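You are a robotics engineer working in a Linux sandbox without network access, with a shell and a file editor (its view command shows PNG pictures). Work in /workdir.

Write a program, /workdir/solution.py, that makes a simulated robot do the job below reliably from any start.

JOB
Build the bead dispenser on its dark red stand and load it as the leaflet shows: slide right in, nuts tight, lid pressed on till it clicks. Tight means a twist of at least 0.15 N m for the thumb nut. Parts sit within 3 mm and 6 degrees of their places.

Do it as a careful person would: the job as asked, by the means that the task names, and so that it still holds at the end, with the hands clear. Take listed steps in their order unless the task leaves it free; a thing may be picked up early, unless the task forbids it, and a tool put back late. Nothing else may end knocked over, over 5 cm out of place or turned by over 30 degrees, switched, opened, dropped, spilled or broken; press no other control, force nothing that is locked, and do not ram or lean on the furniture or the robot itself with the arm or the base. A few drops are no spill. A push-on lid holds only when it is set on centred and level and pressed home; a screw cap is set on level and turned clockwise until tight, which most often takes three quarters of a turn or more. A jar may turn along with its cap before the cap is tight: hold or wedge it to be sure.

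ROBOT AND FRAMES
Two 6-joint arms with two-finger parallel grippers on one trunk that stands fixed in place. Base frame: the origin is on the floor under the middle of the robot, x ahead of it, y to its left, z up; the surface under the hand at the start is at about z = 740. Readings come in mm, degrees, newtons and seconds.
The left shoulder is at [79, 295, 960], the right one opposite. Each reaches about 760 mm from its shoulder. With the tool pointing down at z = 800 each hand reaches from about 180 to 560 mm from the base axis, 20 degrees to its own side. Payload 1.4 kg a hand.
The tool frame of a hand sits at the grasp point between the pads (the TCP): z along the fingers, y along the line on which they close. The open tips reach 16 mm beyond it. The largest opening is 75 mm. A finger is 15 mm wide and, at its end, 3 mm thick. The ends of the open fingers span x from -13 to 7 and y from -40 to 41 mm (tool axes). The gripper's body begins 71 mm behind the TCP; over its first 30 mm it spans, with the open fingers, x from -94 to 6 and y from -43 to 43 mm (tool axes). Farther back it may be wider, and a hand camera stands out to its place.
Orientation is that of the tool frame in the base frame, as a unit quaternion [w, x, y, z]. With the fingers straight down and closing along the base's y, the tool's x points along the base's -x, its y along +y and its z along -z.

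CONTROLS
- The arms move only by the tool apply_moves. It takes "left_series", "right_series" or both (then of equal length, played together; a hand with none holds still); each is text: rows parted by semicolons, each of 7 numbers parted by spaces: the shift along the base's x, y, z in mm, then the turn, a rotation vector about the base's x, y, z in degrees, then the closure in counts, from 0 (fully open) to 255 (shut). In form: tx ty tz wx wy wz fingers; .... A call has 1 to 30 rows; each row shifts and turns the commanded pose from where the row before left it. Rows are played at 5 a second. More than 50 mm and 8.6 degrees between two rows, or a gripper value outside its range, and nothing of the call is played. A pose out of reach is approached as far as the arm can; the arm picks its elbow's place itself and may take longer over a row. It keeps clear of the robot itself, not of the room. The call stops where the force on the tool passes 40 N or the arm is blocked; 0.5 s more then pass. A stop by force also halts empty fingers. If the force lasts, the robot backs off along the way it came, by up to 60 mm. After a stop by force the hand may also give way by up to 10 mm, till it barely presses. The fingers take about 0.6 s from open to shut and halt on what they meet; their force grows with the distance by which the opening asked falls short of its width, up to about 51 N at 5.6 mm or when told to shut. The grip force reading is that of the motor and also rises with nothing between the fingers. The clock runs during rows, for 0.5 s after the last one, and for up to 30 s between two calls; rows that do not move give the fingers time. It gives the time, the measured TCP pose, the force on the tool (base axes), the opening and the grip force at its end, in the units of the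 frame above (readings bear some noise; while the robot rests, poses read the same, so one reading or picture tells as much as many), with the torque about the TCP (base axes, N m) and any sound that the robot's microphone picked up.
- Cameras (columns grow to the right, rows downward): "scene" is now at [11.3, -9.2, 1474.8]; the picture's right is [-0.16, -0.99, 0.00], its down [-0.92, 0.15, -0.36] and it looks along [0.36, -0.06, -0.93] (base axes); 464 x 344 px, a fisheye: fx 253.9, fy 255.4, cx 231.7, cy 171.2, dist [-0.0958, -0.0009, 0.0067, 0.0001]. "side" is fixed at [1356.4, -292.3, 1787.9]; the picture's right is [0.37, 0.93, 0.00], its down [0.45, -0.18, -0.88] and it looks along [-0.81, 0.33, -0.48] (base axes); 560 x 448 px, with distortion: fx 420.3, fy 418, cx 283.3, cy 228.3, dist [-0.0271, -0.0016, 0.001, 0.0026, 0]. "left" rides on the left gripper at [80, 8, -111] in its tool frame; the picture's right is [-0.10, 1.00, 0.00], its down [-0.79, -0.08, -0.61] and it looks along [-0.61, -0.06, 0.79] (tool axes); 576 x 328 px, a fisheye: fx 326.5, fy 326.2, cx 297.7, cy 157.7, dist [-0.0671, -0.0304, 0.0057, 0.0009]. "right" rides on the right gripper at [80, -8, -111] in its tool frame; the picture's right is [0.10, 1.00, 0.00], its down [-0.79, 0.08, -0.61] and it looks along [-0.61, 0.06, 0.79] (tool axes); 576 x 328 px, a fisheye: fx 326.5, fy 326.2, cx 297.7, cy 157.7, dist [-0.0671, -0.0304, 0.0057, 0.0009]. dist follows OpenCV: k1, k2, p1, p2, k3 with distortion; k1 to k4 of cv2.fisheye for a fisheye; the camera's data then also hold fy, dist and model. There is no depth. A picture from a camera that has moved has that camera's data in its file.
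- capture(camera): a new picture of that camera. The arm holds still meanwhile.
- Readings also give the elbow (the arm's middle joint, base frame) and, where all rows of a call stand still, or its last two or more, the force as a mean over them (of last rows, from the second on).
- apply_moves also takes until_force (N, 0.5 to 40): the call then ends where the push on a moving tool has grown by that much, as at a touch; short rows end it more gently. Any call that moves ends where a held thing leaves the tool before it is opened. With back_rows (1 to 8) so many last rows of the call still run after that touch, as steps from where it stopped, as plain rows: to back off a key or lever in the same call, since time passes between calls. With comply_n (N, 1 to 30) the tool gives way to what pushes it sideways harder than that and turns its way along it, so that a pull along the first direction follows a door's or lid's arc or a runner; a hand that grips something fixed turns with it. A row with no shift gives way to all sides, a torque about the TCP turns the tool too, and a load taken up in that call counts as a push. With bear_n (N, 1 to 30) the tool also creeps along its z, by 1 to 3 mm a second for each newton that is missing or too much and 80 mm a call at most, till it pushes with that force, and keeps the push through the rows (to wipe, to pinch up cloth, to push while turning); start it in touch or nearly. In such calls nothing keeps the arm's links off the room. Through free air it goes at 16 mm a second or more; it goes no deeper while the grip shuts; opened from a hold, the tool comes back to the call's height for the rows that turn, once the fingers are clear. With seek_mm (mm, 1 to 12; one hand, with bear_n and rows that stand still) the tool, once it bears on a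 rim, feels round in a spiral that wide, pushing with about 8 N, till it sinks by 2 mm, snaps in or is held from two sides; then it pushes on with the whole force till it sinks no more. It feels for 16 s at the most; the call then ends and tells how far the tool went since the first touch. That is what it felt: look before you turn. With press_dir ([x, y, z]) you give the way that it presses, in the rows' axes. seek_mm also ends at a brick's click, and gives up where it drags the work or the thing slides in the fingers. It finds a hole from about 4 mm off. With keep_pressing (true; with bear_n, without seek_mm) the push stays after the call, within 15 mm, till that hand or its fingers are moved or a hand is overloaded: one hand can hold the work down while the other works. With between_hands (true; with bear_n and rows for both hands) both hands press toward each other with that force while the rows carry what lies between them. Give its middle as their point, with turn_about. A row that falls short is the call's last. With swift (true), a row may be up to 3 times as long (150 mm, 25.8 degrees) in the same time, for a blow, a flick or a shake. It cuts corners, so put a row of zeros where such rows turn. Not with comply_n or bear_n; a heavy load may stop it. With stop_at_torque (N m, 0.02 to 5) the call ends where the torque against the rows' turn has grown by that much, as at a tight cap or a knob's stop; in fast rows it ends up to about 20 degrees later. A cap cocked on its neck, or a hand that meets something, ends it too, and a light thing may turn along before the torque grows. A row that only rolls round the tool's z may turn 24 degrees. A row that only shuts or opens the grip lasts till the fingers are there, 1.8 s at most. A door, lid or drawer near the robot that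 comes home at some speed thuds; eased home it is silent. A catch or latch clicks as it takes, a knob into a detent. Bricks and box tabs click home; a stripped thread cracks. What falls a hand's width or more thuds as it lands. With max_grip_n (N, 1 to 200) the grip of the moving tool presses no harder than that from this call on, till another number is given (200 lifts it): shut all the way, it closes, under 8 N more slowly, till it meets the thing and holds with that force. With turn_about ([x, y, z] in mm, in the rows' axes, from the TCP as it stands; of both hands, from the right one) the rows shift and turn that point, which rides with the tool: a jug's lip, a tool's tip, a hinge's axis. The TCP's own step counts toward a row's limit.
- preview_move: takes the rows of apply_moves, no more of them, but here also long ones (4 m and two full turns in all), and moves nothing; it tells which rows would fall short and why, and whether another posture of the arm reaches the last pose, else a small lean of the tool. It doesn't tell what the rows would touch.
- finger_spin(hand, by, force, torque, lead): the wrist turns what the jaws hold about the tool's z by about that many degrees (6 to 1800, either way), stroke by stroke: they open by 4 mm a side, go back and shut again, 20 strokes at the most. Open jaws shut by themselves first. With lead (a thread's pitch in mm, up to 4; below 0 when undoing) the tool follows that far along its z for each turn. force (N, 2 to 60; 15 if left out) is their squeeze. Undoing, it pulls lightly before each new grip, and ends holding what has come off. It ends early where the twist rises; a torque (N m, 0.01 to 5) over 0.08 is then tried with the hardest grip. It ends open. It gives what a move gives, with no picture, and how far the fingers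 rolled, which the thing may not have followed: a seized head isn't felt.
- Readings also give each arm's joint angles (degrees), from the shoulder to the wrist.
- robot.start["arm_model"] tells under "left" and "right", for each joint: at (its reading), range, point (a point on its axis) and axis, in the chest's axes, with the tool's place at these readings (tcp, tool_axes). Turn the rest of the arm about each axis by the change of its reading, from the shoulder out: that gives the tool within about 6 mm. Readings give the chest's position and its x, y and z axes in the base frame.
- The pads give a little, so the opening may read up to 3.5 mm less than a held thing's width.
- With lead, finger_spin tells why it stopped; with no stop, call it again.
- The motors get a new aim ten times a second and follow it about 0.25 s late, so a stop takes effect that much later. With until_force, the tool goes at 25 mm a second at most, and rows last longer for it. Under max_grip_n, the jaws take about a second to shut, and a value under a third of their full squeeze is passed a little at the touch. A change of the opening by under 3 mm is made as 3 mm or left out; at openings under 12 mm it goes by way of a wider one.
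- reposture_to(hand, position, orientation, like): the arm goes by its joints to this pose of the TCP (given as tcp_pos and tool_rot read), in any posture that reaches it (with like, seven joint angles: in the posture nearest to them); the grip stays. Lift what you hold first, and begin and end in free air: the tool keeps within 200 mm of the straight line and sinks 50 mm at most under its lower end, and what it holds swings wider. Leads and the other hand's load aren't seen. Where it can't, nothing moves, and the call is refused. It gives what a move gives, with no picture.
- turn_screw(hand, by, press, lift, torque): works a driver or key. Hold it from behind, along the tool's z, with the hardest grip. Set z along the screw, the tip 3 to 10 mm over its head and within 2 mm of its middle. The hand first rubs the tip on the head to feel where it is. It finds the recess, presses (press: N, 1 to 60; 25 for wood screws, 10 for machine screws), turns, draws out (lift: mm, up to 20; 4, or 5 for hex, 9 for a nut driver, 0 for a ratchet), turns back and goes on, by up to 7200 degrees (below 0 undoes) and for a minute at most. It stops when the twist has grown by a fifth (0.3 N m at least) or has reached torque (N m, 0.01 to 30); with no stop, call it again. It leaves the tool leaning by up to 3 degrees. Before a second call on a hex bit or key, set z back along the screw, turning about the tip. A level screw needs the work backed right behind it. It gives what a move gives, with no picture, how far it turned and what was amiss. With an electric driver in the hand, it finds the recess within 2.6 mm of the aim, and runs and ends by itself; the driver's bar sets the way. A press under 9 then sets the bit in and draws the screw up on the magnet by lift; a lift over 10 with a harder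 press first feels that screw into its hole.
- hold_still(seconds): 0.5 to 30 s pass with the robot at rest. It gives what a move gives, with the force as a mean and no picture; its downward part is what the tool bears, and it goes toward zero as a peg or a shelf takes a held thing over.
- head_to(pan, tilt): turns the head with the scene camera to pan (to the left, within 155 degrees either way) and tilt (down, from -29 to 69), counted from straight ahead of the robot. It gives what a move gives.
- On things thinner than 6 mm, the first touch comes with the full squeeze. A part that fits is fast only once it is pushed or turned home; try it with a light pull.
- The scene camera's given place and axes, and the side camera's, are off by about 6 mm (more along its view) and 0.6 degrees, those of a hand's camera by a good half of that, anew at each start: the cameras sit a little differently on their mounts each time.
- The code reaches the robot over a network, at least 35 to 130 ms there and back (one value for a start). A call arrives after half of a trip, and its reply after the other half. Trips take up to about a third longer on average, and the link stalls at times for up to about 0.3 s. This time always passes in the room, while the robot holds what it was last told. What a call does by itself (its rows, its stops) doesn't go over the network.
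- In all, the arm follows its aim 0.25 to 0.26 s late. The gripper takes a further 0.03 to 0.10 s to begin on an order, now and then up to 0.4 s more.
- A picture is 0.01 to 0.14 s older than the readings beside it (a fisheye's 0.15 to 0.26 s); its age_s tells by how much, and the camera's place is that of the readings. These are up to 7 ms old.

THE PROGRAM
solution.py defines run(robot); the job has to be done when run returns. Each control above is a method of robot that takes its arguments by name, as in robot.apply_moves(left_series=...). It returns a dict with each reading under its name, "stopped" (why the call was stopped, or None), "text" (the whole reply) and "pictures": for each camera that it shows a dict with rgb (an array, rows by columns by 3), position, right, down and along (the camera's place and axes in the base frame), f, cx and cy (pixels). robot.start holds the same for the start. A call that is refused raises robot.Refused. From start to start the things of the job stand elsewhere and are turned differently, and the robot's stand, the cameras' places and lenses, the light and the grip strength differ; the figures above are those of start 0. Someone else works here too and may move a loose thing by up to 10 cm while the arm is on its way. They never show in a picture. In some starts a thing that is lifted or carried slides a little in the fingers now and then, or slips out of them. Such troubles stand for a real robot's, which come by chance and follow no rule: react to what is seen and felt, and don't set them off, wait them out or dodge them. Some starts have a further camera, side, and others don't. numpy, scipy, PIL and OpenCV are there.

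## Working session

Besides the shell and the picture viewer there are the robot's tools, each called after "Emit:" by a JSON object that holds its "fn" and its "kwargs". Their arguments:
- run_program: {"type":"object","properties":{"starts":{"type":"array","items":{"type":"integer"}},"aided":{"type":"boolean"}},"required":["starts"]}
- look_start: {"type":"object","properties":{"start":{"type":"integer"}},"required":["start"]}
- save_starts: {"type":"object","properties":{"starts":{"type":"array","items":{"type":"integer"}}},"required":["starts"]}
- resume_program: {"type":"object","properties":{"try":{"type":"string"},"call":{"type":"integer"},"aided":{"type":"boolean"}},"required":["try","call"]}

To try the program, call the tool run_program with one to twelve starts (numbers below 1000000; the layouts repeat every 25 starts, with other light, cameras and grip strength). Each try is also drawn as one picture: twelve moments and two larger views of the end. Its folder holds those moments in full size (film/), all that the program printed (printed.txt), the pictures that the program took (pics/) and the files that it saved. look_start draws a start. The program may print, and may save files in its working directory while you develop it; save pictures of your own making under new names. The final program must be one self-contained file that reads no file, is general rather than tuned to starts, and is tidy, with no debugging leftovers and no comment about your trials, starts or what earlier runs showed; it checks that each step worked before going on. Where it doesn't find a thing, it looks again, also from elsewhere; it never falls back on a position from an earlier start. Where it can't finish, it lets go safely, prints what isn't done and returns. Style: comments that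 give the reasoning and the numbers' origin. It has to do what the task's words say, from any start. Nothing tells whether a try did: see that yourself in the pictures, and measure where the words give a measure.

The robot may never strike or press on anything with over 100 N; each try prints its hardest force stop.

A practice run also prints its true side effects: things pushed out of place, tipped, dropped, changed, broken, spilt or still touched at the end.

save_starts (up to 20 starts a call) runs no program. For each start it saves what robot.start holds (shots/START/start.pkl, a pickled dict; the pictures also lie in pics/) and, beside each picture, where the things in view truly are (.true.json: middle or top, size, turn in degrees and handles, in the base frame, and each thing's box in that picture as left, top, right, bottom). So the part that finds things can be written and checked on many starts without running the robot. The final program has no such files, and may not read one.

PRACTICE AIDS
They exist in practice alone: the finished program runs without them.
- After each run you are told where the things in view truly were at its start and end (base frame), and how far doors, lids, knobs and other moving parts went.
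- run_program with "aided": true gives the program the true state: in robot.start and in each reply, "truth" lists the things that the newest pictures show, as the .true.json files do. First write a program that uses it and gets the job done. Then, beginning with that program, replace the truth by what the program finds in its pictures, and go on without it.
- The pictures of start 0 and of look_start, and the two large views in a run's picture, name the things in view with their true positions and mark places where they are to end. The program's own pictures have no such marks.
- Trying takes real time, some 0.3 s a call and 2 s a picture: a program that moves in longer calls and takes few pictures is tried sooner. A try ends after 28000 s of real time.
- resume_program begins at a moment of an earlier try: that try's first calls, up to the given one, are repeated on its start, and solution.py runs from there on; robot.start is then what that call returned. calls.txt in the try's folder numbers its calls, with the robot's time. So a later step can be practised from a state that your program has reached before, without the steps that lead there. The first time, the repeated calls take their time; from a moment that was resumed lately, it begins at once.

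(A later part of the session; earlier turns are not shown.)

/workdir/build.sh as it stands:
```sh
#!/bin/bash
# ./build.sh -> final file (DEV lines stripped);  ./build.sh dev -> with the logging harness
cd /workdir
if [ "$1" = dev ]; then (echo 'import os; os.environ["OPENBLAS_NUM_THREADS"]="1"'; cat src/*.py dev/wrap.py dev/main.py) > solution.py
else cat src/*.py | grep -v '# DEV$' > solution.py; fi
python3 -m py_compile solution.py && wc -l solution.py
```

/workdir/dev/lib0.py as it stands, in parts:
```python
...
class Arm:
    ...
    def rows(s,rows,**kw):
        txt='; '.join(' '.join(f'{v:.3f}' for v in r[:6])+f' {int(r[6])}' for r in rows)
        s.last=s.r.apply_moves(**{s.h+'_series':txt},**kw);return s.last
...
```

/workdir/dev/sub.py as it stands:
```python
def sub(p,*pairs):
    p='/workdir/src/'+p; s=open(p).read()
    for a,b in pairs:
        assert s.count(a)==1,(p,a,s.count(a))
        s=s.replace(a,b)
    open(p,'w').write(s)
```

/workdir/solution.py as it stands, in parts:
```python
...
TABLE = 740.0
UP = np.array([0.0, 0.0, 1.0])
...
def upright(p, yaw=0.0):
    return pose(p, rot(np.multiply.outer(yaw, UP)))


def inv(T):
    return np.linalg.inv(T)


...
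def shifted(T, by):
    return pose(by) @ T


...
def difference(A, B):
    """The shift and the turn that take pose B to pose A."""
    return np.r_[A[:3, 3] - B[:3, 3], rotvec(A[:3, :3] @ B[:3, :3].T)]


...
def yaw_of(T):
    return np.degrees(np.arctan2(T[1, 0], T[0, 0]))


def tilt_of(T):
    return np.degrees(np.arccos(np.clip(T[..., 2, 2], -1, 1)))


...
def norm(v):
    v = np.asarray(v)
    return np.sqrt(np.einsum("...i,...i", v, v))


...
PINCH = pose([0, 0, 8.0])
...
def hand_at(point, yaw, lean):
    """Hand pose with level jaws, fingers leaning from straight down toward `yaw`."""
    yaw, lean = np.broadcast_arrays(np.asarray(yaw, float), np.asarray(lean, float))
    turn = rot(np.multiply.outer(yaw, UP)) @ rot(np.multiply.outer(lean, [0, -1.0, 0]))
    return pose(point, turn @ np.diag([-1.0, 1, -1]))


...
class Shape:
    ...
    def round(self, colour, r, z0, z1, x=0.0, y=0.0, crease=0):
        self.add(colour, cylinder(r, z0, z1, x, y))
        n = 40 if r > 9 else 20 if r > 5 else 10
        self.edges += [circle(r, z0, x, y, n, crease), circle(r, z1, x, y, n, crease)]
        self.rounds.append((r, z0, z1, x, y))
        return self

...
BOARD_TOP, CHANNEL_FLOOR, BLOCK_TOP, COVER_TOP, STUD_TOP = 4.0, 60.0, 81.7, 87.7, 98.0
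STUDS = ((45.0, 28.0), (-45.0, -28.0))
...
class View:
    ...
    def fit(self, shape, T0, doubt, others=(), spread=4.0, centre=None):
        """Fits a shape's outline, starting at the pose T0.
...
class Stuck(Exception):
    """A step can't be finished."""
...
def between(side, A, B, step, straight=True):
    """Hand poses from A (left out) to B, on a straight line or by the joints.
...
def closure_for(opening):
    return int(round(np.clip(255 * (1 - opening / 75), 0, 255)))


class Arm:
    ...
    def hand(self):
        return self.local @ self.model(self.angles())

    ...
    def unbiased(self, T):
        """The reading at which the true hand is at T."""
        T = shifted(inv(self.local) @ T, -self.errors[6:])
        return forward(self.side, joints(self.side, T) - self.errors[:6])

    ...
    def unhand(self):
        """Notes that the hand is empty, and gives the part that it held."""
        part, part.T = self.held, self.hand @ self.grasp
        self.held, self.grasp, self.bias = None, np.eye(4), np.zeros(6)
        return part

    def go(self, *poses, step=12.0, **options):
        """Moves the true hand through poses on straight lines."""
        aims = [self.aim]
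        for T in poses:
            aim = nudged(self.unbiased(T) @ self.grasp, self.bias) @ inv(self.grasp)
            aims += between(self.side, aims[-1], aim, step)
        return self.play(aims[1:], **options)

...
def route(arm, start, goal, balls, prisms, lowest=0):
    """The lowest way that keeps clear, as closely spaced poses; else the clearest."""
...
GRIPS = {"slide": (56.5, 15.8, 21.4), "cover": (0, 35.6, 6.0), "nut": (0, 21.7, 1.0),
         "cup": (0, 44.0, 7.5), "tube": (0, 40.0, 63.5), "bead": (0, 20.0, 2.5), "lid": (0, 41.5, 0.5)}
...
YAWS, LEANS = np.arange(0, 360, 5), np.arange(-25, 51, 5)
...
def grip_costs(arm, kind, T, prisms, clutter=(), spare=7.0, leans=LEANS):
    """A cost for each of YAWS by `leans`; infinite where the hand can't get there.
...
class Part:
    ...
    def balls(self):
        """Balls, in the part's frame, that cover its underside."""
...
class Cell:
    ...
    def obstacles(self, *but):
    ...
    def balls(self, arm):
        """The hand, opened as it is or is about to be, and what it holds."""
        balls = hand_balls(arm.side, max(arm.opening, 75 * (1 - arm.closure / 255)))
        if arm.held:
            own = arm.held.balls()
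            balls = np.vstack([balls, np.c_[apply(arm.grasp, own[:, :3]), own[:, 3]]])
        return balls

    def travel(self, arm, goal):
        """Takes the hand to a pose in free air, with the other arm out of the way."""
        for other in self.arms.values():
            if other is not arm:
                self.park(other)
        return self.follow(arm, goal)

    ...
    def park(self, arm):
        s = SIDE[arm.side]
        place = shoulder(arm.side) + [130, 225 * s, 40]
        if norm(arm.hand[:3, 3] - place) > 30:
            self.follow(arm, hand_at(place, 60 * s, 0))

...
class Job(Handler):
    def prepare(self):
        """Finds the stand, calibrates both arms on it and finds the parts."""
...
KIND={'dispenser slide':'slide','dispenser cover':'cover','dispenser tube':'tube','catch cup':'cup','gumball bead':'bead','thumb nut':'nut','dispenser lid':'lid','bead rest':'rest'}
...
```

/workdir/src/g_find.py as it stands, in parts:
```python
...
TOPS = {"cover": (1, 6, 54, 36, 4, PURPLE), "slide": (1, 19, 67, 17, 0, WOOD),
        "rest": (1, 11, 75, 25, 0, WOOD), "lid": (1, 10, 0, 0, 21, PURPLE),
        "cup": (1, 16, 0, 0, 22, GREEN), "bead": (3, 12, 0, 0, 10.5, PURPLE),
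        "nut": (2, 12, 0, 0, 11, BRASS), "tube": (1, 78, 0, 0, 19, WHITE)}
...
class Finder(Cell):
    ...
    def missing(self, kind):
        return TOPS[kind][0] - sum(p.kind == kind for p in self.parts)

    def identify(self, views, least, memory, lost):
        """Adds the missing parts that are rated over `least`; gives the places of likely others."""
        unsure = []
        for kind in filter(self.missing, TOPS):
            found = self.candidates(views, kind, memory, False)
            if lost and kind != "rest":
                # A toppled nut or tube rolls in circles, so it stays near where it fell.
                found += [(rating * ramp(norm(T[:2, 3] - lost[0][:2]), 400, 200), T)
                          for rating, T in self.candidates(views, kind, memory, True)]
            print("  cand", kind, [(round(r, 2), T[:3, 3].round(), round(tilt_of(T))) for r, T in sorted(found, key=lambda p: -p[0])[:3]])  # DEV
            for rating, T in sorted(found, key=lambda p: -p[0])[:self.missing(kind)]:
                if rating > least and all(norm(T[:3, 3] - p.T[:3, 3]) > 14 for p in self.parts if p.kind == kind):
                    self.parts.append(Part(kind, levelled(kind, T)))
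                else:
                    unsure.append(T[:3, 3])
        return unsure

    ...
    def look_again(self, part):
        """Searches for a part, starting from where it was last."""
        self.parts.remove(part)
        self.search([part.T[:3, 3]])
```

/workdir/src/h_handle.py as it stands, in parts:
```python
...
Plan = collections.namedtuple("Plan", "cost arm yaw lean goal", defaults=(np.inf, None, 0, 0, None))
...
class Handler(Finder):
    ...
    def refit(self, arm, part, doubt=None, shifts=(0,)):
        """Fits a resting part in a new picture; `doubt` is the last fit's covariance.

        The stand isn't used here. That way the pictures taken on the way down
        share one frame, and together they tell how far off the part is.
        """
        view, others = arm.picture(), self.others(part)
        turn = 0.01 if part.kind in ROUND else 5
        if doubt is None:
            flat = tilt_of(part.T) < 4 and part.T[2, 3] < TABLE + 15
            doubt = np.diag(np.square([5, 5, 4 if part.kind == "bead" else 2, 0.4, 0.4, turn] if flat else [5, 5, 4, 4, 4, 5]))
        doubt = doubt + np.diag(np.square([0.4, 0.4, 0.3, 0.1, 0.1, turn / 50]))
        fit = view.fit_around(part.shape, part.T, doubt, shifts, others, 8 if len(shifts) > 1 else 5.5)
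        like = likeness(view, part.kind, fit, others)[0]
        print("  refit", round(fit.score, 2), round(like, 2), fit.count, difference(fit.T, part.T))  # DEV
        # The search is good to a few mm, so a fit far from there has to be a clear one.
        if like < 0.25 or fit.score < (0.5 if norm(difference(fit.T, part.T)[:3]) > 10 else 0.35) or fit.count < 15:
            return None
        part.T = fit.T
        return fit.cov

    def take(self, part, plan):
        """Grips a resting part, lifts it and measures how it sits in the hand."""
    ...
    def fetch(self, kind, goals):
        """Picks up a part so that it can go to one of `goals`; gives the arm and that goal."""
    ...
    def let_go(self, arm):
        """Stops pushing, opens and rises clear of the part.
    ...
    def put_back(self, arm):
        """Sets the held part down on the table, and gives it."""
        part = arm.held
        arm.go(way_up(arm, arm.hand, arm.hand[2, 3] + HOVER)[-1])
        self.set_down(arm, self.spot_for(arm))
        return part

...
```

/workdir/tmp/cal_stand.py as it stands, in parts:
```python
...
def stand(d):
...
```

Emit:
{"fn": "run_program", "kwargs": {"starts": [11,1,4,6,8,12], "aided": true}}

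```text
start 11: the program ran to its end; ended at 1041 s after 679 calls; force stops 0; side effects: none; picture: runs/024_start11/film.png
truly, at the start (base frame, mm): dispenser slide middle [246.0, 282.0, 759.0], turned 113.0 degrees; dispenser cover middle [540.0, 387.0, 750.0], turned 144.0 degrees; dispenser tube middle [519.0, -116.0, 781.0], turned 117.0 degrees; catch cup middle [601.0, 206.0, 749.0], turned -123.0 degrees; gumball bead middle [527.0, 26.0, 750.0], turned -160.0 degrees; gumball bead middle [374.0, -7.0, 750.0], turned -124.0 degrees; gumball bead middle [489.0, -58.0, 750.0], turned 174.0 degrees; thumb nut middle [340.0, 160.0, 747.0], turned -156.0 degrees; thumb nut middle [398.0, 269.0, 747.0], turned 140.0 degrees; dispenser lid middle [548.0, 1.0, 746.0], turned -143.0 degrees; capsule cup middle [485.0, -298.0, 754.0], turned -90.0 degrees; bead rest middle [433.0, -7.0, 747.0], turned -90.0 degrees; puffy flower charm middle [544.0, -385.0, 746.0], turned -60.0 degrees; puffy heart charm middle [555.0, -450.0, 746.0], turned -85.0 degrees; puffy butterfly charm middle [551.0, -510.0, 746.0], turned -78.0 degrees; capsule cup middle [565.0, -300.0, 754.0], turned -90.0 degrees
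truly, at the end (base frame, mm): dispenser slide middle [505.0, 162.0, 819.0], turned -90.0 degrees; dispenser cover middle [505.0, 179.0, 832.0], turned 90.0 degrees; dispenser tube middle [506.0, 179.0, 868.0], turned 121.0 degrees; catch cup middle [430.0, 146.0, 753.0], turned -62.0 degrees; gumball bead middle [506.0, 178.0, 829.0], turned 141.0 degrees; gumball bead middle [506.0, 180.0, 849.0], turned 44.0 degrees; thumb nut middle [477.0, 225.0, 834.0], turned 171.0 degrees; dispenser lid middle [506.0, 179.0, 910.0], turned -177.0 degrees; puffy butterfly charm middle [551.0, -510.0, 746.0], turned -78.0 degrees

start 1: the program ran to its end; ended at 1075 s after 668 calls; force stops 0; side effects: none; picture: runs/024_start1/film.png
truly, at the start (base frame, mm): dispenser slide middle [447.0, 426.0, 759.0], turned -155.0 degrees; dispenser cover middle [350.0, 213.0, 750.0], turned 173.0 degrees; dispenser tube middle [323.0, 119.0, 781.0], turned 13.0 degrees; catch cup middle [350.0, 33.0, 749.0], turned -7.0 degrees; gumball bead middle [546.0, 98.0, 762.0], turned -117.0 degrees; gumball bead middle [489.0, -46.0, 750.0], turned 75.0 degrees; gumball bead middle [538.0, -101.0, 750.0], turned -156.0 degrees; thumb nut middle [464.0, 340.0, 747.0], turned -29.0 degrees; dispenser lid middle [665.0, 137.0, 746.0], turned 61.0 degrees; capsule cup middle [535.0, -248.0, 754.0], turned -90.0 degrees; puffy flower charm middle [595.0, -335.0, 746.0], turned -60.0 degrees; puffy heart charm middle [605.0, -400.0, 746.0], turned -85.0 degrees; puffy butterfly charm middle [601.0, -460.0, 746.0], turned -78.0 degrees; capsule cup middle [615.0, -250.0, 754.0], turned -90.0 degrees; capsule cup middle [580.0, -175.0, 754.0], turned -90.0 degrees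; bead rest middle [521.0, 51.0, 747.0], turned -96.0 degrees
truly, at the end (base frame, mm): dispenser slide middle [555.0, 212.0, 819.0], turned -90.0 degrees; dispenser cover middle [556.0, 230.0, 832.0], turned 90.0 degrees; dispenser tube middle [556.0, 229.0, 868.0], turned 87.0 degrees; catch cup middle [480.0, 196.0, 753.0], turned 98.0 degrees; gumball bead middle [557.0, 230.0, 829.0], turned 18.0 degrees; gumball bead middle [555.0, 229.0, 849.0], turned -90.0 degrees; thumb nut middle [583.0, 185.0, 834.0], turned 9.0 degrees; thumb nut middle [527.0, 275.0, 834.0], turned 62.0 degrees; dispenser lid middle [556.0, 229.0, 910.0], turned -3.0 degrees

start 4: the program ran to its end; ended at 1141 s after 720 calls; force stops 0; side effects: none; picture: runs/024_start4/film.png
truly, at the start (base frame, mm): dispenser slide middle [635.0, -22.0, 759.0], turned -44.0 degrees; dispenser cover middle [604.0, -315.0, 750.0], turned 48.0 degrees; dispenser tube middle [463.0, -453.0, 781.0], turned 51.0 degrees; catch cup middle [517.0, -81.0, 749.0], turned 80.0 degrees; gumball bead middle [413.0, -192.0, 750.0], turned 17.0 degrees; gumball bead middle [281.0, -278.0, 750.0], turned -95.0 degrees; gumball bead middle [311.0, -331.0, 762.0], turned -63.0 degrees; thumb nut middle [578.0, -147.0, 747.0], turned 32.0 degrees; thumb nut middle [643.0, -218.0, 747.0], turned -30.0 degrees; dispenser lid middle [522.0, -397.0, 746.0], turned -128.0 degrees; bead rest middle [331.0, -316.0, 747.0], turned -134.0 degrees; capsule cup middle [251.0, -569.0, 754.0], turned -135.0 degrees; capsule cup middle [168.0, -589.0, 754.0], turned -135.0 degrees; dispenser leaflet middle [606.0, -540.0, 873.0], turned -135.0 degrees; capsule cup middle [223.0,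 -647.0, 754.0], turned -135.0 degrees
truly, at the end (base frame, mm): dispenser slide middle [507.0, -277.0, 819.0], turned -135.0 degrees; dispenser cover middle [520.0, -265.0, 832.0], turned -136.0 degrees; dispenser tube middle [520.0, -265.0, 868.0], turned 86.0 degrees; catch cup middle [442.0, -236.0, 753.0], turned 58.0 degrees; gumball bead middle [521.0, -264.0, 830.0], turned 33.0 degrees; gumball bead middle [518.0, -266.0, 810.0], turned 121.0 degrees; gumball bead middle [520.0, -266.0, 849.0], turned 68.0 degrees; thumb nut middle [508.0, -317.0, 834.0], turned 120.0 degrees; thumb nut middle [532.0, -214.0, 834.0], turned -70.0 degrees; dispenser lid middle [520.0, -265.0, 910.0], turned -47.0 degrees; capsule cup middle [168.0, -589.0, 754.0], turned -135.0 degrees; capsule cup middle [251.0, -569.0, 754.0], turned -135.0 degrees; capsule cup middle [223.0, -647.0, 754.0], turned -135.0 degrees; puffy flower charm middle [149.0, -692.0, 746.0], turned -105.0 degrees; puffy heart charm middle [110.0, -746.0, 746.0], turned -130.0 degrees; bead rest middle [331.0, -316.0, 747.0], turned -134.0 degrees

start 6: the program ran to its end; ended at 1095 s after 680 calls; force stops 0; side effects: none; picture: runs/024_start6/film.png
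truly, at the start (base frame, mm): dispenser slide middle [459.0, 402.0, 759.0], turned -57.0 degrees; dispenser cover middle [602.0, 404.0, 750.0], turned 3.0 degrees; dispenser tube middle [623.0, 4.0, 781.0], turned 101.0 degrees; catch cup middle [621.0, -98.0, 749.0], turned -79.0 degrees; gumball bead middle [488.0, 43.0, 750.0], turned 149.0 degrees; gumball bead middle [381.0, -11.0, 750.0], turned 134.0 degrees; gumball bead middle [435.0, -143.0, 750.0], turned -100.0 degrees; thumb nut middle [329.0, 240.0, 747.0], turned -69.0 degrees; thumb nut middle [520.0, 286.0, 747.0], turned -145.0 degrees; dispenser lid middle [556.0, -52.0, 746.0], turned -81.0 degrees; capsule cup middle [535.0, -348.0, 754.0], turned -90.0 degrees; puffy flower charm middle [594.0, -435.0, 746.0], turned -60.0 degrees; capsule cup middle [580.0, -275.0, 754.0], turned -90.0 degrees; capsule cup middle [615.0, -350.0, 754.0], turned -90.0 degrees; puffy heart charm middle [605.0, -500.0, 746.0], turned -85.0 degrees; puffy butterfly charm middle [601.0, -560.0, 746.0], turned -78.0 degrees
truly, at the end (base frame, mm): dispenser slide middle [555.0, 112.0, 819.0], turned -90.0 degrees; dispenser cover middle [556.0, 130.0, 832.0], turned -90.0 degrees; dispenser tube middle [556.0, 130.0, 868.0], turned 100.0 degrees; catch cup middle [480.0, 96.0, 754.0], turned -79.0 degrees; gumball bead middle [557.0, 129.0, 830.0], turned -153.0 degrees; gumball bead middle [554.0, 132.0, 810.0], turned -176.0 degrees; gumball bead middle [555.0, 131.0, 849.0], turned -85.0 degrees; thumb nut middle [583.0, 85.0, 834.0], turned -32.0 degrees; thumb nut middle [527.0, 175.0, 834.0], turned -51.0 degrees; dispenser lid middle [556.0, 130.0, 910.0], turned -81.0 degrees

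start 8: the program ran to its end; ended at 951 s after 626 calls; force stops 0; side effects: none; picture: runs/024_start8/film.png
truly, at the start (base frame, mm): dispenser slide middle [129.0, 524.0, 759.0], turned 173.0 degrees; dispenser cover middle [177.0, 650.0, 750.0], turned 146.0 degrees; dispenser tube middle [573.0, 166.0, 781.0], turned 178.0 degrees; catch cup middle [689.0, 303.0, 749.0], turned -8.0 degrees; gumball bead middle [333.0, 437.0, 754.0], turned -18.0 degrees; gumball bead middle [410.0, 225.0, 750.0], turned 8.0 degrees; gumball bead middle [524.0, 242.0, 764.0], turned -45.0 degrees; thumb nut middle [210.0, 339.0, 747.0], turned 149.0 degrees; thumb nut middle [295.0, 528.0, 747.0], turned -50.0 degrees; dispenser lid middle [596.0, 316.0, 746.0], turned 99.0 degrees; bead rest middle [489.0, 277.0, 747.0], turned -45.0 degrees
truly, at the end (base frame, mm): dispenser slide middle [419.0, 437.0, 819.0], turned -45.0 degrees; dispenser cover middle [408.0, 449.0, 832.0], turned 135.0 degrees; dispenser tube middle [408.0, 449.0, 868.0], turned 176.0 degrees; catch cup middle [378.0, 372.0, 753.0], turned 20.0 degrees; gumball bead middle [407.0, 450.0, 849.0], turned -33.0 degrees; gumball bead middle [408.0, 448.0, 829.0], turned 8.0 degrees; thumb nut middle [355.0, 461.0, 834.0], turned -66.0 degrees; thumb nut middle [458.0, 437.0, 834.0], turned -124.0 degrees; dispenser lid middle [408.0, 449.0, 910.0], turned 109.0 degrees; finished sample tray middle [434.0, 774.0, 782.0], turned 135.0 degrees

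start 12: the program ran to its end; ended at 1110 s after 670 calls; force stops 0; side effects: none; picture: runs/024_start12/film.png
truly, at the start (base frame, mm): dispenser slide middle [356.0, 352.0, 759.0], turned -95.0 degrees; dispenser cover middle [546.0, 367.0, 750.0], turned -93.0 degrees; dispenser tube middle [602.0, -13.0, 781.0], turned 174.0 degrees; catch cup middle [589.0, -117.0, 749.0], turned 169.0 degrees; gumball bead middle [507.0, 33.0, 750.0], turned 19.0 degrees; gumball bead middle [358.0, -74.0, 750.0], turned 10.0 degrees; gumball bead middle [397.0, -117.0, 750.0], turned 141.0 degrees; thumb nut middle [339.0, 161.0, 747.0], turned -45.0 degrees; thumb nut middle [499.0, 244.0, 747.0], turned -101.0 degrees; dispenser lid middle [530.0, 1.0, 746.0], turned -158.0 degrees; capsule cup middle [485.0, -348.0, 754.0], turned -90.0 degrees; puffy flower charm middle [545.0, -434.0, 746.0], turned -60.0 degrees; bead rest middle [423.0, -46.0, 747.0], turned -83.0 degrees; capsule cup middle [530.0, -275.0, 754.0], turned -90.0 degrees; capsule cup middle [565.0, -350.0, 754.0], turned -90.0 degrees; puffy heart charm middle [555.0, -500.0, 746.0], turned -85.0 degrees
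truly, at the end (base frame, mm): dispenser slide middle [505.0, 113.0, 819.0], turned -90.0 degrees; dispenser cover middle [505.0, 129.0, 832.0], turned 91.0 degrees; dispenser tube middle [506.0, 129.0, 868.0], turned -131.0 degrees; catch cup middle [429.0, 96.0, 753.0], turned 139.0 degrees; gumball bead middle [505.0, 130.0, 849.0], turned 163.0 degrees; gumball bead middle [504.0, 132.0, 810.0], turned -21.0 degrees; gumball bead middle [507.0, 128.0, 829.0], turned -44.0 degrees; thumb nut middle [533.0, 85.0, 834.0], turned 94.0 degrees; thumb nut middle [477.0, 175.0, 834.0], turned -117.0 degrees; dispenser lid middle [506.0, 129.0, 910.0], turned 82.0 degrees; capsule cup middle [485.0, -348.0, 754.0], turned -90.0 degrees
```

```bash
cd /workdir; python3 dev/brief.py runs/024_*; cat runs/024_start11/printed.txt | tail -20
```

```text
== runs/024_start1
slide: l2.3/0 peck1 c0.98 | cover: l1.1/0 peck1 c0.78 | nut 1: l7.6/25 peck1 c0.78 T(l35) 6.1t,3h | nut 2: l15.2/50 peck1 c0.89 T(l10) 6.1t,3h | catch cup: l6.0/30 <cup: it isn't where it was> ASIDE l6.0/0 l6.0/30 peck1 c0.69 | tube: l5.0/20 peck1 c0.59 | bead 1: l6.6/25 c0.63 | bead 2: l6.8/0 c0.62 | bead 3: l7.7/40 c0.62 | count of the beads: pile0.44 | lid: l11.7/40 F10.2 peck1 F5.0 peck1 F7.9 peck1 F9.4 c0.75 <Done: the dispenser is built and loaded.>
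== runs/024_start11
slide: l5.3/0 peck2 c0.96 | cover: l0.2/0 peck1 c0.83 | nut 1: l3.6/0 peck1 c0.85 T(l20) 6.1t,3h | nut 2: l2.8/0 peck1 c0.86 T(l0) 6.1t,3h | catch cup: l10.8/25 <cup: it isn't where it was> l8.3/40 peck1 c0.75 | tube: ASIDE r1.4/0 wide l1.1/0 peck1 c0.76 | bead 1: l2.9/0 c0.81 | bead 2: l5.0/20 c0.81 | bead 3: l5.4/25 c0.83 | count of the beads: pile0.57 | lid: l7.3/25 F5.7 peck1 F11.9 c0.84 <Done: the dispenser is built and loaded.>
== runs/024_start12
slide: l2.1/0 peck1 c0.97 | cover: l0.2/0 peck1 c0.84 | nut 1: l7.4/-5 <nut: it isn't where it was> l7.4/-5 <nut: it isn't where it was> l7.4/-5 peck1 c0.83 T(l30) 6.1t,3h | nut 2: l2.8/0 peck2 c0.84 T(l0) 6.1t,3h | catch cup: r6.0/30 peck1 c0.79 | tube: l12.8/40 peck3 c0.57 | bead 1: l3.2/0 c0.86 | bead 2: r6.3/0 c0.63 | bead 3: r14.5/40 c0.65 | count of the beads: pile0.54 | lid: l9.0/-15 F2.1 peck1 F10.9 c0.29 c0.76 <Done: the dispenser is built and loaded.>
== runs/024_start4
slide: r11.0/45 peck1 c0.92 | cover: r3.1/0 peck1 c0.83 | nut 1: r4.7/0 peck1 c0.76 T(r0) 6.1t,3h | nut 2: r10.3/-20 <nut: it isn't where it was> r11.1/40 peck3 c0.81 T(r10) 6.1t,3h | catch cup: r5.8/-15 peck1 c0.84 | tube: r1.0/0 peck1 c0.67 | bead 1: r2.7/0 c0.78 | bead 2: r2.7/0 c0.8 | bead 3: r4.7/0 c0.8 | count of the beads: pile0.94 | lid: r3.5/0 F5.5 peck1 F8.3 c0.7 <Done: the dispenser is built and loaded.>
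== runs/024_start6
slide: l7.0/35 peck1 c0.95 | cover: l6.1/30 peck1 c0.73 | nut 1: l9.6/35 peck1 c0.67 T(l50) 6.2t,3h | nut 2: l3.3/0 peck1 c0.81 T(l15) 6.1t,3h | catch cup: r7.0/35 peck2 c0.75 | tube: l13.4/40 peck1 c0.35 c0.4 | bead 1: l4.3/0 c0.58 | bead 2: l7.0/10 c0.62 | bead 3: l7.3/30 c0.61 | count of the beads: pile0.17 pile0.71 | lid: l9.1/35 F6.1 peck1 F20.6 c0.77 <Done: the dispenser is built and loaded.>
== runs/024_start8
slide: l1.1/0 <slide: it isn't where it was> l0.0/0 peck1 c0.98 | cover: l0.2/0 peck1 c0.76 | nut 1: l2.8/0 peck1 c0.78 T(l0) 6.2t,3h | nut 2: l13.6/-25 peck1 c0.85 T(l0) 6.1t,3h | catch cup: l8.2/40 peck1 c0.76 | tube: l2.7/0 wide peck1 c0.68 | bead 1: l1.0/0 c0.78 | bead 2: l2.9/0 c0.69 | bead 3: l6.9/40 c0.81 | count of the beads: pile0.76 | lid: l3.4/0 F7.9 peck1 F12.3 c0.77 <Done: the dispenser is built and loaded.>
```

```bash
cd /workdir; grep -n -A22 'STEP nut 1' runs/024_start12/out.txt | cut -c1-170; grep -n -A14 'STEP nut 2' runs/024_start4/out.txt | cut -c1-170;  grep -n -A140 'STEP lid' runs/024_start1/out.txt | cut -c1-150
```

```text
60:STEP nut 1 191.7 #111
61-TAKE nut left 7.4 -5 170 [506.81 256.05 739.51] #111
62-  refit 0.53 0.14 94 [-0.1  -3.51 -0.06  0.01 -0.   -0.  ] #113
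63-Looking again for the nut: it isn't where it was #115
64-  cand nut [(np.float64(0.59), array([509., 255., 739.]), 0), (np.float64(0.51), array([500., 254., 751.]), 104), (np.float64(0.45), array([516., 252., 742.]), 37)] #1
65-TAKE nut left 7.4 -5 175 [343.62 171.18 739.99] #119
66-  refit 0.64 0.58 94 [ 6.17  2.42 -0.44 -0.03  0.   -0.  ] #121
67-  refit 0.63 0.24 94 [-0.13  0.01 -0.42 -0.   -0.01 -0.  ] #123
68-Looking again for the nut: it isn't where it was #125
69-  cand nut [(np.float64(0.56), array([345., 171., 740.]), 0), (np.float64(0.32), array([503., 260., 751.]), 96), (np.float64(0.26), array([500., 244., 750.]), 90)] #12
70-TAKE nut left 7.4 -5 5 [345.31 171.16 740.09] #129
71-  refit 0.72 0.72 94 [ 1.95 -0.39  1.73  0.02 -0.   -0.  ] #131
72-  refit 0.69 0.69 94 [ 0.18 -0.23 -1.49  0.02  0.02  0.  ] #133
73-  refit 0.7 0.37 94 [ 0.14 -0.   -0.49  0.06 -0.01 -0.  ] #136
74-  closed 21.0 [ 0.06 -0.17 -0.34] #138
75-   held 0.56 55 [-0.32  0.08  0.05  1.    0.02  0.  ] anchor 0.88 97 #140
76-  sight 118 [-59.77  -5.21   0.     0.     0.     0.  ] #140
77-   held 0.62 55 [ 0.01 -0.11 -0.01 -0.72 -0.04  0.  ] anchor 0.84 189 #143
78-   held 0.64 55 [-0.07 -0.05 -0.01 -0.34  0.08  0.  ] anchor 0.87 153 #145
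79-   held 0.7 55 [-0.   -0.    0.   -0.21  0.04  0.  ] anchor 0.82 145 #151
80-  line [-0.86  1.7  -3.93 -0.06 -0.11  0.42] TRUE [-0.2  0.1 -0.9] tilt 2 #151
81-   held 0.7 55 [ 0.02 -0.04 -0.02 -0.2   0.08  0.  ] anchor 0.82 145 #157
82-  line [ 0.62  0.21  1.61 -0.02 -0.25  0.15] TRUE [ 0.3  0.6 -0.4] tilt 2 #157
174:STEP nut 2 79.8 #308
175-TAKE nut right 10.3 -20 265 [ 654.9  -219.22  739.66] #308
176-  refit 0.11 0.0 62 [ 4.28 17.07  2.49 -0.01  0.01  0.  ] #310
177-Looking again for the nut: it isn't where it was #312
178-  cand nut [(np.float64(0.61), array([ 689., -176.,  739.]), 0), (np.float64(0.55), array([ 681., -175.,  747.]), 90), (np.float64(0.49), array([ 695., -180.,  743.])
179-TAKE nut right 11.1 40 125 [ 688.75 -176.34  739.37] #317
180-  refit 0.71 0.71 95 [-0.5  -0.16  3.32  0.03  0.19  0.  ] #319
181-  refit 0.7 0.7 96 [0.41 0.48 0.   0.02 0.15 0.  ] #321
182-  refit 0.69 0.69 98 [ 0.02 -0.19  0.58  0.05  0.05 -0.  ] #326
183-  closed 19.9 [1.54 0.62 0.95] #327
184-   held 0.63 57 [ 0.14  0.12  0.27  0.23 -0.19 -0.  ] anchor 0.9 10 #329
185-  sight 122 [ 0.  0. 40.  0.  0.  0.] #329
186-   held 0.7 57 [ 0.02  0.12  0.01  0.34 -0.02 -0.  ] anchor 0.68 201 #331
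187-   held 0.7 56 [-0.09 -0.32 -0.04 -0.51  0.28  0.  ] anchor 0.67 274 #333
188-   held 0.68 57 [ 0.02  0.15 -0.02 -0.1   0.   -0.  ] anchor 0.69 298 #339
319:STEP lid 1002.9 #596
320-TAKE lid left 11.7 40 110 [660.07 130.56 741.77] #596
321-  refit 0.88 0.88 72 [ 3.65  0.15  0.85 -0.04  0.05 -0.  ] #598
322-  refit 0.87 0.87 69 [ 0.34  0.02 -0.59 -0.03 -0.14  0.  ] #600
323-  refit 0.86 0.86 69 [-0.03 -0.09 -0.12  0.03  0.01  0.  ] #604
324-  closed 39.8 [1.77 0.22 0.95] #605
325-   held 0.8 46 [0.31 0.18 1.53 0.13 0.39 0.  ] anchor 0.7 53 #607
326-  sight 118 [42.07 42.78  0.    0.    0.    0.  ] #607
327-   held 0.87 46 [-0.14 -0.05 -0.05 -0.03  0.36  0.  ] anchor 0.79 74 #609
328-   held 0.87 46 [ 0.02 -0.02  0.01 -0.03 -0.15  0.  ] anchor 0.87 52 #611
329-  mouth 0.41 91 [-0.57 -1.32  0.91] #611
330-   held 0.81 46 [ 0.    0.02 -0.04 -0.05 -0.01 -0.  ] anchor 0.81 73 #617
331-  line [ 1.69  0.69 -0.37  0.06  0.13 -0.1 ] TRUE [ 0.1 -2.9  2.9] tilt 1 #617
332-   held 0.79 46 [-0.   -0.    0.02 -0.02  0.02  0.  ] anchor 0.86 67 #623
333-  line [-0.33  0.27  0.35  0.08  0.07 -0.02] TRUE [-0.4 -3.9  2.7] tilt 1 #623
334-     low 11.4 [ 0.82  0.12  1.75  0.04 -0.36  0.03] [-3.2, 0.1, 0.9] #624
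335-     low 9.5 [ 0.01  0.2   1.15  0.04 -0.24  0.12] [1.2, -0.2, 1.0] #625
336-     low 7.6 [-0.02  0.04  2.15  0.18 -0.29  0.09] [-0.5, 0.3, 1.7] #626
337-     low 5.7 [ 1.23 -0.63  3.77 -0.14 -0.56 -0.03] [0.2, 1.1, 4.0] #627
338-     low 3.8 [ 1.51 -0.85  5.28 -0.33 -0.65 -0.03] [0.2, 0.1, 7.1] #628
339-     low 1.9 [ 2.3  -1.37  7.1  -0.52 -0.97 -0.18] [1.7, 1.2, 10.2] #629
340-  PECK [0. 0.] at [ 2.3  -1.37  7.01] TRUE [-1.4 -6.9  5.7] tilt 2 #629
341-   held 0.82 46 [-0.11 -0.07 -0.01  0.03  0.1   0.  ] anchor 0.82 73 #634
342-  line [ 1.3   0.81  0.2   0.12 -0.02 -0.14] TRUE [-0.7 -2.9  3.5] tilt 1 #634
343-   held 0.8 46 [ 0.07  0.1   0.02  0.14  0.08 -0.  ] anchor 0.84 72 #636
344-  line [ 0.63  0.88 -1.03  0.29  0.34 -0.21] TRUE [-0.8 -2.5  3.3] tilt 1 #636
345-   held 0.84 46 [-0.03 -0.05  0.   -0.08 -0.02  0.  ] anchor 0.87 67 #642
346-  line [ 0.16  0.09  0.05  0.1   0.03 -0.28] TRUE [-1.  -3.   3.4] tilt 2 #642
347-     low 11.2 [-1.49  0.55  0.03  0.23  0.22 -0.16] [3.6, 0.0, 1.0] #643
348-     low 9.3 [ 0.77  0.19  1.   -0.01 -0.35 -0.1 ] [-2.3, 0.1, -0.1] #644
349-     low 7.5 [ 1.57 -0.77  2.45 -0.31 -0.46 -0.02] [0.4, -0.3, 2.8] #645
350-     low 5.6 [ 2.17 -0.72  4.01 -0.37 -0.82  0.11] [3.5, 1.8, 7.0] #646
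351-     low 3.7 [ 1.87 -0.72  5.77 -0.37 -0.82  0.11] [1.0, 0.9, 8.0] #647
352-     low 1.9 [ 1.83 -0.92  7.44 -0.43 -0.69  0.05] [-4.9, 0.0, 5.0] #648
353-  PECK [-0.65  0.77] at [ 1.18 -0.14  7.31] TRUE [-1.  -6.   5.4] tilt 2 #648
354-   held 0.74 46 [-0.04 -0.    0.    0.04  0.2   0.  ] anchor 0.84 69 #652
355-  line [ 0.42 -0.32 -0.46 -0.    0.27 -0.38] TRUE [-0.1 -3.3  3.8] tilt 2 #652
356-     low 10.7 [-1.27 -0.76  0.59 -0.01  0.3  -0.27] [1.9, -0.1, 0.8] #653
357-     low 9.0 [-1.   -0.21  0.7   0.07  0.54 -0.3 ] [-4.6, 0.6, -0.3] #654
358-     low 7.2 [ 0.94 -0.49 -0.63 -0.09 -0.44 -0.12] [5.1, 1.1, 2.7] #655
359-     low 5.4 [ 1.41  0.05  0.77 -0.06 -0.56 -0.01] [4.5, 1.2, 3.0] #656
360-     low 3.6 [ 0.64  0.16  2.14  0.13 -0.35  0.11] [0.0, -0.3, 3.4] #657
361-     low 1.8 [ 1.13  0.02  3.37 -0.21 -0.35 -0.08] [-5.1, 0.5, 3.9] #658
362-     low 0.0 [ 1.47 -0.46  4.25 -0.29 -0.59 -0.05] [1.2, 0.4, 7.9] #659
363-  PECK [-1.19  1.25] at [0.27 0.79 2.25] TRUE [-0.1 -5.3 10.8] tilt 2 #659
364-     low 36.3 [ 0.17 -0.57  3.12 -0.29 -0.36 -0.23] [-2.4, 0.7, 1.5] #660
365-     low 34.4 [ 0.21  0.25  4.61  0.03 -0.32  0.05] [-0.4, 0.1, 3.9] #661
366-     low 32.5 [ 0.36 -0.27  5.72 -0.03 -0.3  -0.05] [1.6, 1.3, 5.9] #662
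367-     low 30.6 [-0.31  0.68  6.33  0.18 -0.22  0.13] [1.9, 2.0, 9.4] #663
368-  left lid 0.75 72 [-0.25  0.99  1.74  1.1  -0.23  0.  ] TRUE [-0.1 -1.8  3.1] tilt 0 #667
369-Done: the dispenser is built and loaded. #667
370-cpu 36.485919292 #668
```

```bash
cd /workdir; cat > /tmp/e.py <<'EOF'
from sub import sub
sub('g_find.py',
('''            for rating, T in sorted(found, key=lambda p: -p[0])[:self.missing(kind)]:
''','''            # A nut that stands also rates up to 0.55 as one that lies, but not the other way round.
            for rating, T in sorted(found, key=lambda p: 0.2 * (tilt_of(p[1]) > 30) - p[0])[:self.missing(kind)]:
'''))
sub('h_handle.py',
('''        # The search is good to a few mm, so a fit far from there has to be a clear one.
        if like < 0.25 or fit.score < (0.5 if norm(difference(fit.T, part.T)[:3]) > 10 else 0.35) or fit.count < 15:
            return None
''','''        # The search is good to a few mm. There, a clear outline or the right colours
        # will do, as glare may spoil either; farther off it takes both.
        if sum([like > 0.25, fit.score > 0.5, norm(difference(fit.T, part.T)[:3]) < 10]) < 2 or fit.score < 0.35 or fit.count < 15:
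            return None
'''))
EOF
cd dev; PYTHONPATH=. python3 /tmp/e.py; cd ..
cat > dev/topple.py <<'EOF'

def _topple(robot):
    job=Job(robot); job.prepare(); rng=np.random.default_rng(int(job.stand[0,3]*1000))
    S=job.on_stand
    goals={'nut':(S(*STUDS[0],COVER_TOP),25),'tube':(S(0,0,COVER_TOP),30)}
    def tru(kind):
        robot.capture(camera='scene'); r=robot.hold_still(seconds=.5)
        return [(t['centre'],t['tilt']) for t in r['truth'] if KIND.get(t['name'])==kind]
    def get(kind):
        for _ in range(6):
            try: return job.fetch(kind,[goals[kind][0]])
            except Lost as e:
                print('Looking again for',e,tru(kind)); job.look_again(e.part)
        raise Stuck('six')
    for kind in ('tube','nut','tube','nut','tube'):
        try:
            print('STEP',kind)
            arm,goal=get(kind); part=arm.held
            if kind=='tube':
                path=route(arm,arm.hand,shifted(goal,goals[kind][1]*UP)@inv(arm.grasp),job.balls(arm),job.obstacles())
                n=len(path); chosen=sorted({1,2,*range(4,n-3,3),n-3,n-2,n-1}&set(range(n)))
                aims=[arm.aim]
                for T in path[chosen]: aims+=between(arm.side,aims[-1],arm.unbiased(T),40)
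                aims=aims[1:31]; k=rng.integers(0,max(1,len(aims)-5)); aims=aims[:k+3]; rows=[]
                for i,aim in enumerate(aims):
                    step=difference(aim@inv(PINCH),arm.aim@inv(PINCH)); arm.aim=aim
                    rows.append(' '.join(f'{v:.3f}' for v in step)+f' {255 if i<k else closure_for(GRIPS[kind][1]+12)}')
                r=robot.apply_moves(**{arm.side+'_series':'; '.join(rows)}); arm.take(r); arm.closure=closure_for(GRIPS[kind][1]+12)
                arm.unhand()
            else:
                job.put_back(arm); job.look_again(part)
                part=min((p for p in job.parts if p.kind=='nut'),key=lambda p:norm(p.T[:3,3]-part.T[:3,3]))
                c=grip_costs(arm,'nut',part.T,job.obstacles(part))[:,LEANS==45].ravel()
                job.take(part,Plan(0,arm,YAWS[c.argmin()],45))
                yaw=yaw_of(arm.hand@upright([0,0,0],90))+90
                H=hand_at([*arm.hand[:2,3],TABLE+60],yaw,-35); job.travel(arm,H); arm.go(shifted(H,-46*UP)); job.let_go(arm)
                job.parts=[p for p in job.parts if p.kind!='nut' or p is part]; TOPS['nut']=(1,)+TOPS['nut'][1:]
            robot.hold_still(seconds=4); job.park(arm)
            print('DROP',kind,part.T[:3,3].round(),tru(kind))
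            job.look_again(part)
            arm,goal=get(kind); print('RECOVERED',tru(kind)); job.look_again(job.put_back(arm))
        except (Lost,Stuck) as e:
            print('skip',kind,e,tru(kind))
            if isinstance(e,Lost): job.look_again(e.part)
            elif job.missing(kind): TOPS[kind]=(0,)+TOPS[kind][1:]
_run=_topple
EOF
./build.sh dev; cat dev/topple.py >> solution.py
```

```text
2187 solution.py
```

Emit:
{"fn": "run_program", "kwargs": {"starts": [1,4,13,19], "aided": true}}

```text
start 1: the program ran to its end; ended at 759 s after 423 calls; force stops 0; side effects: none; picture: runs/025_start1/film.png
truly, at the start (base frame, mm): dispenser slide middle [447.0, 426.0, 759.0], turned -155.0 degrees; dispenser cover middle [350.0, 213.0, 750.0], turned 173.0 degrees; dispenser tube middle [323.0, 119.0, 781.0], turned 13.0 degrees; catch cup middle [350.0, 33.0, 749.0], turned -7.0 degrees; gumball bead middle [546.0, 98.0, 762.0], turned -117.0 degrees; gumball bead middle [489.0, -46.0, 750.0], turned 75.0 degrees; gumball bead middle [538.0, -101.0, 750.0], turned -156.0 degrees; thumb nut middle [464.0, 340.0, 747.0], turned -29.0 degrees; dispenser lid middle [665.0, 137.0, 746.0], turned 61.0 degrees; capsule cup middle [535.0, -248.0, 754.0], turned -90.0 degrees; puffy flower charm middle [595.0, -335.0, 746.0], turned -60.0 degrees; puffy heart charm middle [605.0, -400.0, 746.0], turned -85.0 degrees; puffy butterfly charm middle [601.0, -460.0, 746.0], turned -78.0 degrees; capsule cup middle [615.0, -250.0, 754.0], turned -90.0 degrees; capsule cup middle [580.0, -175.0, 754.0], turned -90.0 degrees; bead rest middle [521.0, 51.0, 747.0], turned -96.0 degrees
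truly, at the end (base frame, mm): dispenser slide middle [447.0, 426.0, 759.0], turned -155.0 degrees; dispenser cover middle [350.0, 213.0, 750.0], turned 173.0 degrees; dispenser tube middle [316.0, -76.0, 781.0], turned -39.0 degrees; catch cup middle [350.0, 33.0, 749.0], turned -7.0 degrees; gumball bead middle [538.0, -101.0, 750.0], turned -156.0 degrees; dispenser lid middle [665.0, 137.0, 746.0], turned 61.0 degrees; bead rest middle [521.0, 51.0, 747.0], turned -96.0 degrees; capsule cup middle [580.0, -175.0, 754.0], turned -90.0 degrees; capsule cup middle [535.0, -248.0, 754.0], turned -90.0 degrees; capsule cup middle [615.0, -250.0, 754.0], turned -90.0 degrees

start 4: the program ran to its end; ended at 781 s after 410 calls; force stops 0; side effects: none; picture: runs/025_start4/film.png
truly, at the start (base frame, mm): dispenser slide middle [635.0, -22.0, 759.0], turned -44.0 degrees; dispenser cover middle [604.0, -315.0, 750.0], turned 48.0 degrees; dispenser tube middle [463.0, -453.0, 781.0], turned 51.0 degrees; catch cup middle [517.0, -81.0, 749.0], turned 80.0 degrees; gumball bead middle [413.0, -192.0, 750.0], turned 17.0 degrees; gumball bead middle [281.0, -278.0, 750.0], turned -95.0 degrees; gumball bead middle [311.0, -331.0, 762.0], turned -63.0 degrees; thumb nut middle [578.0, -147.0, 747.0], turned 32.0 degrees; thumb nut middle [643.0, -218.0, 747.0], turned -30.0 degrees; dispenser lid middle [522.0, -397.0, 746.0], turned -128.0 degrees; bead rest middle [331.0, -316.0, 747.0], turned -134.0 degrees; capsule cup middle [251.0, -569.0, 754.0], turned -135.0 degrees; capsule cup middle [168.0, -589.0, 754.0], turned -135.0 degrees; dispenser leaflet middle [606.0, -540.0, 873.0], turned -135.0 degrees; capsule cup middle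 [223.0, -647.0, 754.0], turned -135.0 degrees
truly, at the end (base frame, mm): dispenser slide middle [635.0, -22.0, 759.0], turned -44.0 degrees; dispenser cover middle [604.0, -315.0, 750.0], turned 48.0 degrees; dispenser tube middle [320.0, -150.0, 781.0], turned 40.0 degrees; catch cup middle [517.0, -81.0, 749.0], turned 80.0 degrees; gumball bead middle [413.0, -192.0, 750.0], turned 17.0 degrees; gumball bead middle [281.0, -278.0, 750.0], turned -95.0 degrees; gumball bead middle [311.0, -331.0, 762.0], turned -63.0 degrees; thumb nut middle [429.0, 18.0, 747.0], turned -163.0 degrees; thumb nut middle [369.0, -55.0, 747.0], turned -152.0 degrees; dispenser lid middle [522.0, -397.0, 746.0], turned -128.0 degrees; bead rest middle [331.0, -316.0, 747.0], turned -134.0 degrees; capsule cup middle [251.0, -569.0, 754.0], turned -135.0 degrees; capsule cup middle [168.0, -589.0, 754.0], turned -135.0 degrees

start 13: the program ran to its end; ended at 544 s after 225 calls; force stops 0; side effects: dispenser tube on the floor; picture: runs/025_start13/film.png
truly, at the start (base frame, mm): dispenser slide middle [402.0, 359.0, 759.0], turned -77.0 degrees; dispenser cover middle [569.0, 504.0, 750.0], turned 29.0 degrees; dispenser tube middle [383.0, 159.0, 781.0], turned -72.0 degrees; catch cup middle [503.0, -97.0, 749.0], turned -84.0 degrees; gumball bead middle [447.0, 97.0, 750.0], turned 162.0 degrees; gumball bead middle [368.0, -18.0, 750.0], turned 58.0 degrees; gumball bead middle [425.0, -55.0, 764.0], turned -90.0 degrees; thumb nut middle [482.0, 372.0, 747.0], turned -51.0 degrees; thumb nut middle [611.0, 292.0, 747.0], turned -74.0 degrees; dispenser lid middle [608.0, 71.0, 746.0], turned -100.0 degrees; capsule cup middle [485.0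, -298.0, 754.0], turned -90.0 degrees; puffy flower charm middle [545.0, -384.0, 746.0], turned -60.0 degrees; puffy heart charm middle [555.0, -450.0, 746.0], turned -85.0 degrees; capsule cup middle [565.0, -300.0, 754.0], turned -90.0 degrees; capsule cup middle [530.0, -225.0, 754.0], turned -90.0 degrees; puffy butterfly charm middle [551.0, -510.0, 746.0], turned -78.0 degrees
truly, at the end (base frame, mm): dispenser slide middle [402.0, 359.0, 759.0], turned -77.0 degrees; dispenser cover middle [569.0, 504.0, 750.0], turned 29.0 degrees; dispenser tube middle [-375.0, 238.0, 17.0], turned 40.0 degrees; catch cup middle [503.0, -97.0, 749.0], turned -84.0 degrees; gumball bead middle [457.0, 95.0, 750.0], turned 124.0 degrees; gumball bead middle [368.0, -18.0, 750.0], turned 58.0 degrees; gumball bead middle [425.0, -55.0, 764.0], turned -90.0 degrees; thumb nut middle [304.0, 130.0, 747.0], turned -41.0 degrees; thumb nut middle [611.0, 292.0, 747.0], turned -74.0 degrees; dispenser lid middle [608.0, 71.0, 746.0], turned -100.0 degrees; bead rest middle [425.0, -5.0, 747.0], turned -90.0 degrees; capsule cup middle [530.0, -225.0, 754.0], turned -90.0 degrees

start 19: the program ran to its end; ended at 819 s after 421 calls; force stops 0; side effects: none; picture: runs/025_start19/film.png
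truly, at the start (base frame, mm): dispenser slide middle [440.0, 292.0, 759.0], turned 90.0 degrees; dispenser cover middle [582.0, 359.0, 750.0], turned -156.0 degrees; dispenser tube middle [636.0, -110.0, 781.0], turned 0.0 degrees; catch cup middle [656.0, -37.0, 749.0], turned -134.0 degrees; gumball bead middle [506.0, 43.0, 750.0], turned -57.0 degrees; gumball bead middle [421.0, -26.0, 750.0], turned -123.0 degrees; gumball bead middle [399.0, -121.0, 750.0], turned -173.0 degrees; thumb nut middle [393.0, 174.0, 747.0], turned -90.0 degrees; thumb nut middle [587.0, 250.0, 747.0], turned 103.0 degrees; dispenser lid middle [550.0, -45.0, 746.0], turned -157.0 degrees; capsule cup middle [535.0, -348.0, 754.0], turned -90.0 degrees; puffy flower charm middle [594.0, -435.0, 746.0], turned -60.0 degrees; bead rest middle [475.0, -55.0, 747.0], turned -90.0 degrees; capsule cup middle [580.0, -275.0, 754.0], turned -90.0 degrees; puffy heart charm middle [605.0, -500.0, 746.0], turned -85.0 degrees; capsule cup middle [615.0, -350.0, 754.0], turned -90.0 degrees
truly, at the end (base frame, mm): dispenser slide middle [440.0, 292.0, 759.0], turned 90.0 degrees; dispenser cover middle [582.0, 359.0, 750.0], turned -156.0 degrees; dispenser tube middle [300.0, 111.0, 781.0], turned 147.0 degrees; catch cup middle [656.0, -37.0, 749.0], turned -134.0 degrees; gumball bead middle [397.0, -948.0, 750.0], turned -157.0 degrees; gumball bead middle [399.0, -121.0, 750.0], turned -173.0 degrees; thumb nut middle [333.0, 219.0, 747.0], turned 97.0 degrees; thumb nut middle [305.0, 440.0, 750.0], turned 121.0 degrees; dispenser lid middle [550.0, -45.0, 746.0], turned -157.0 degrees; bead rest middle [475.0, -55.0, 747.0], turned -90.0 degrees
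```

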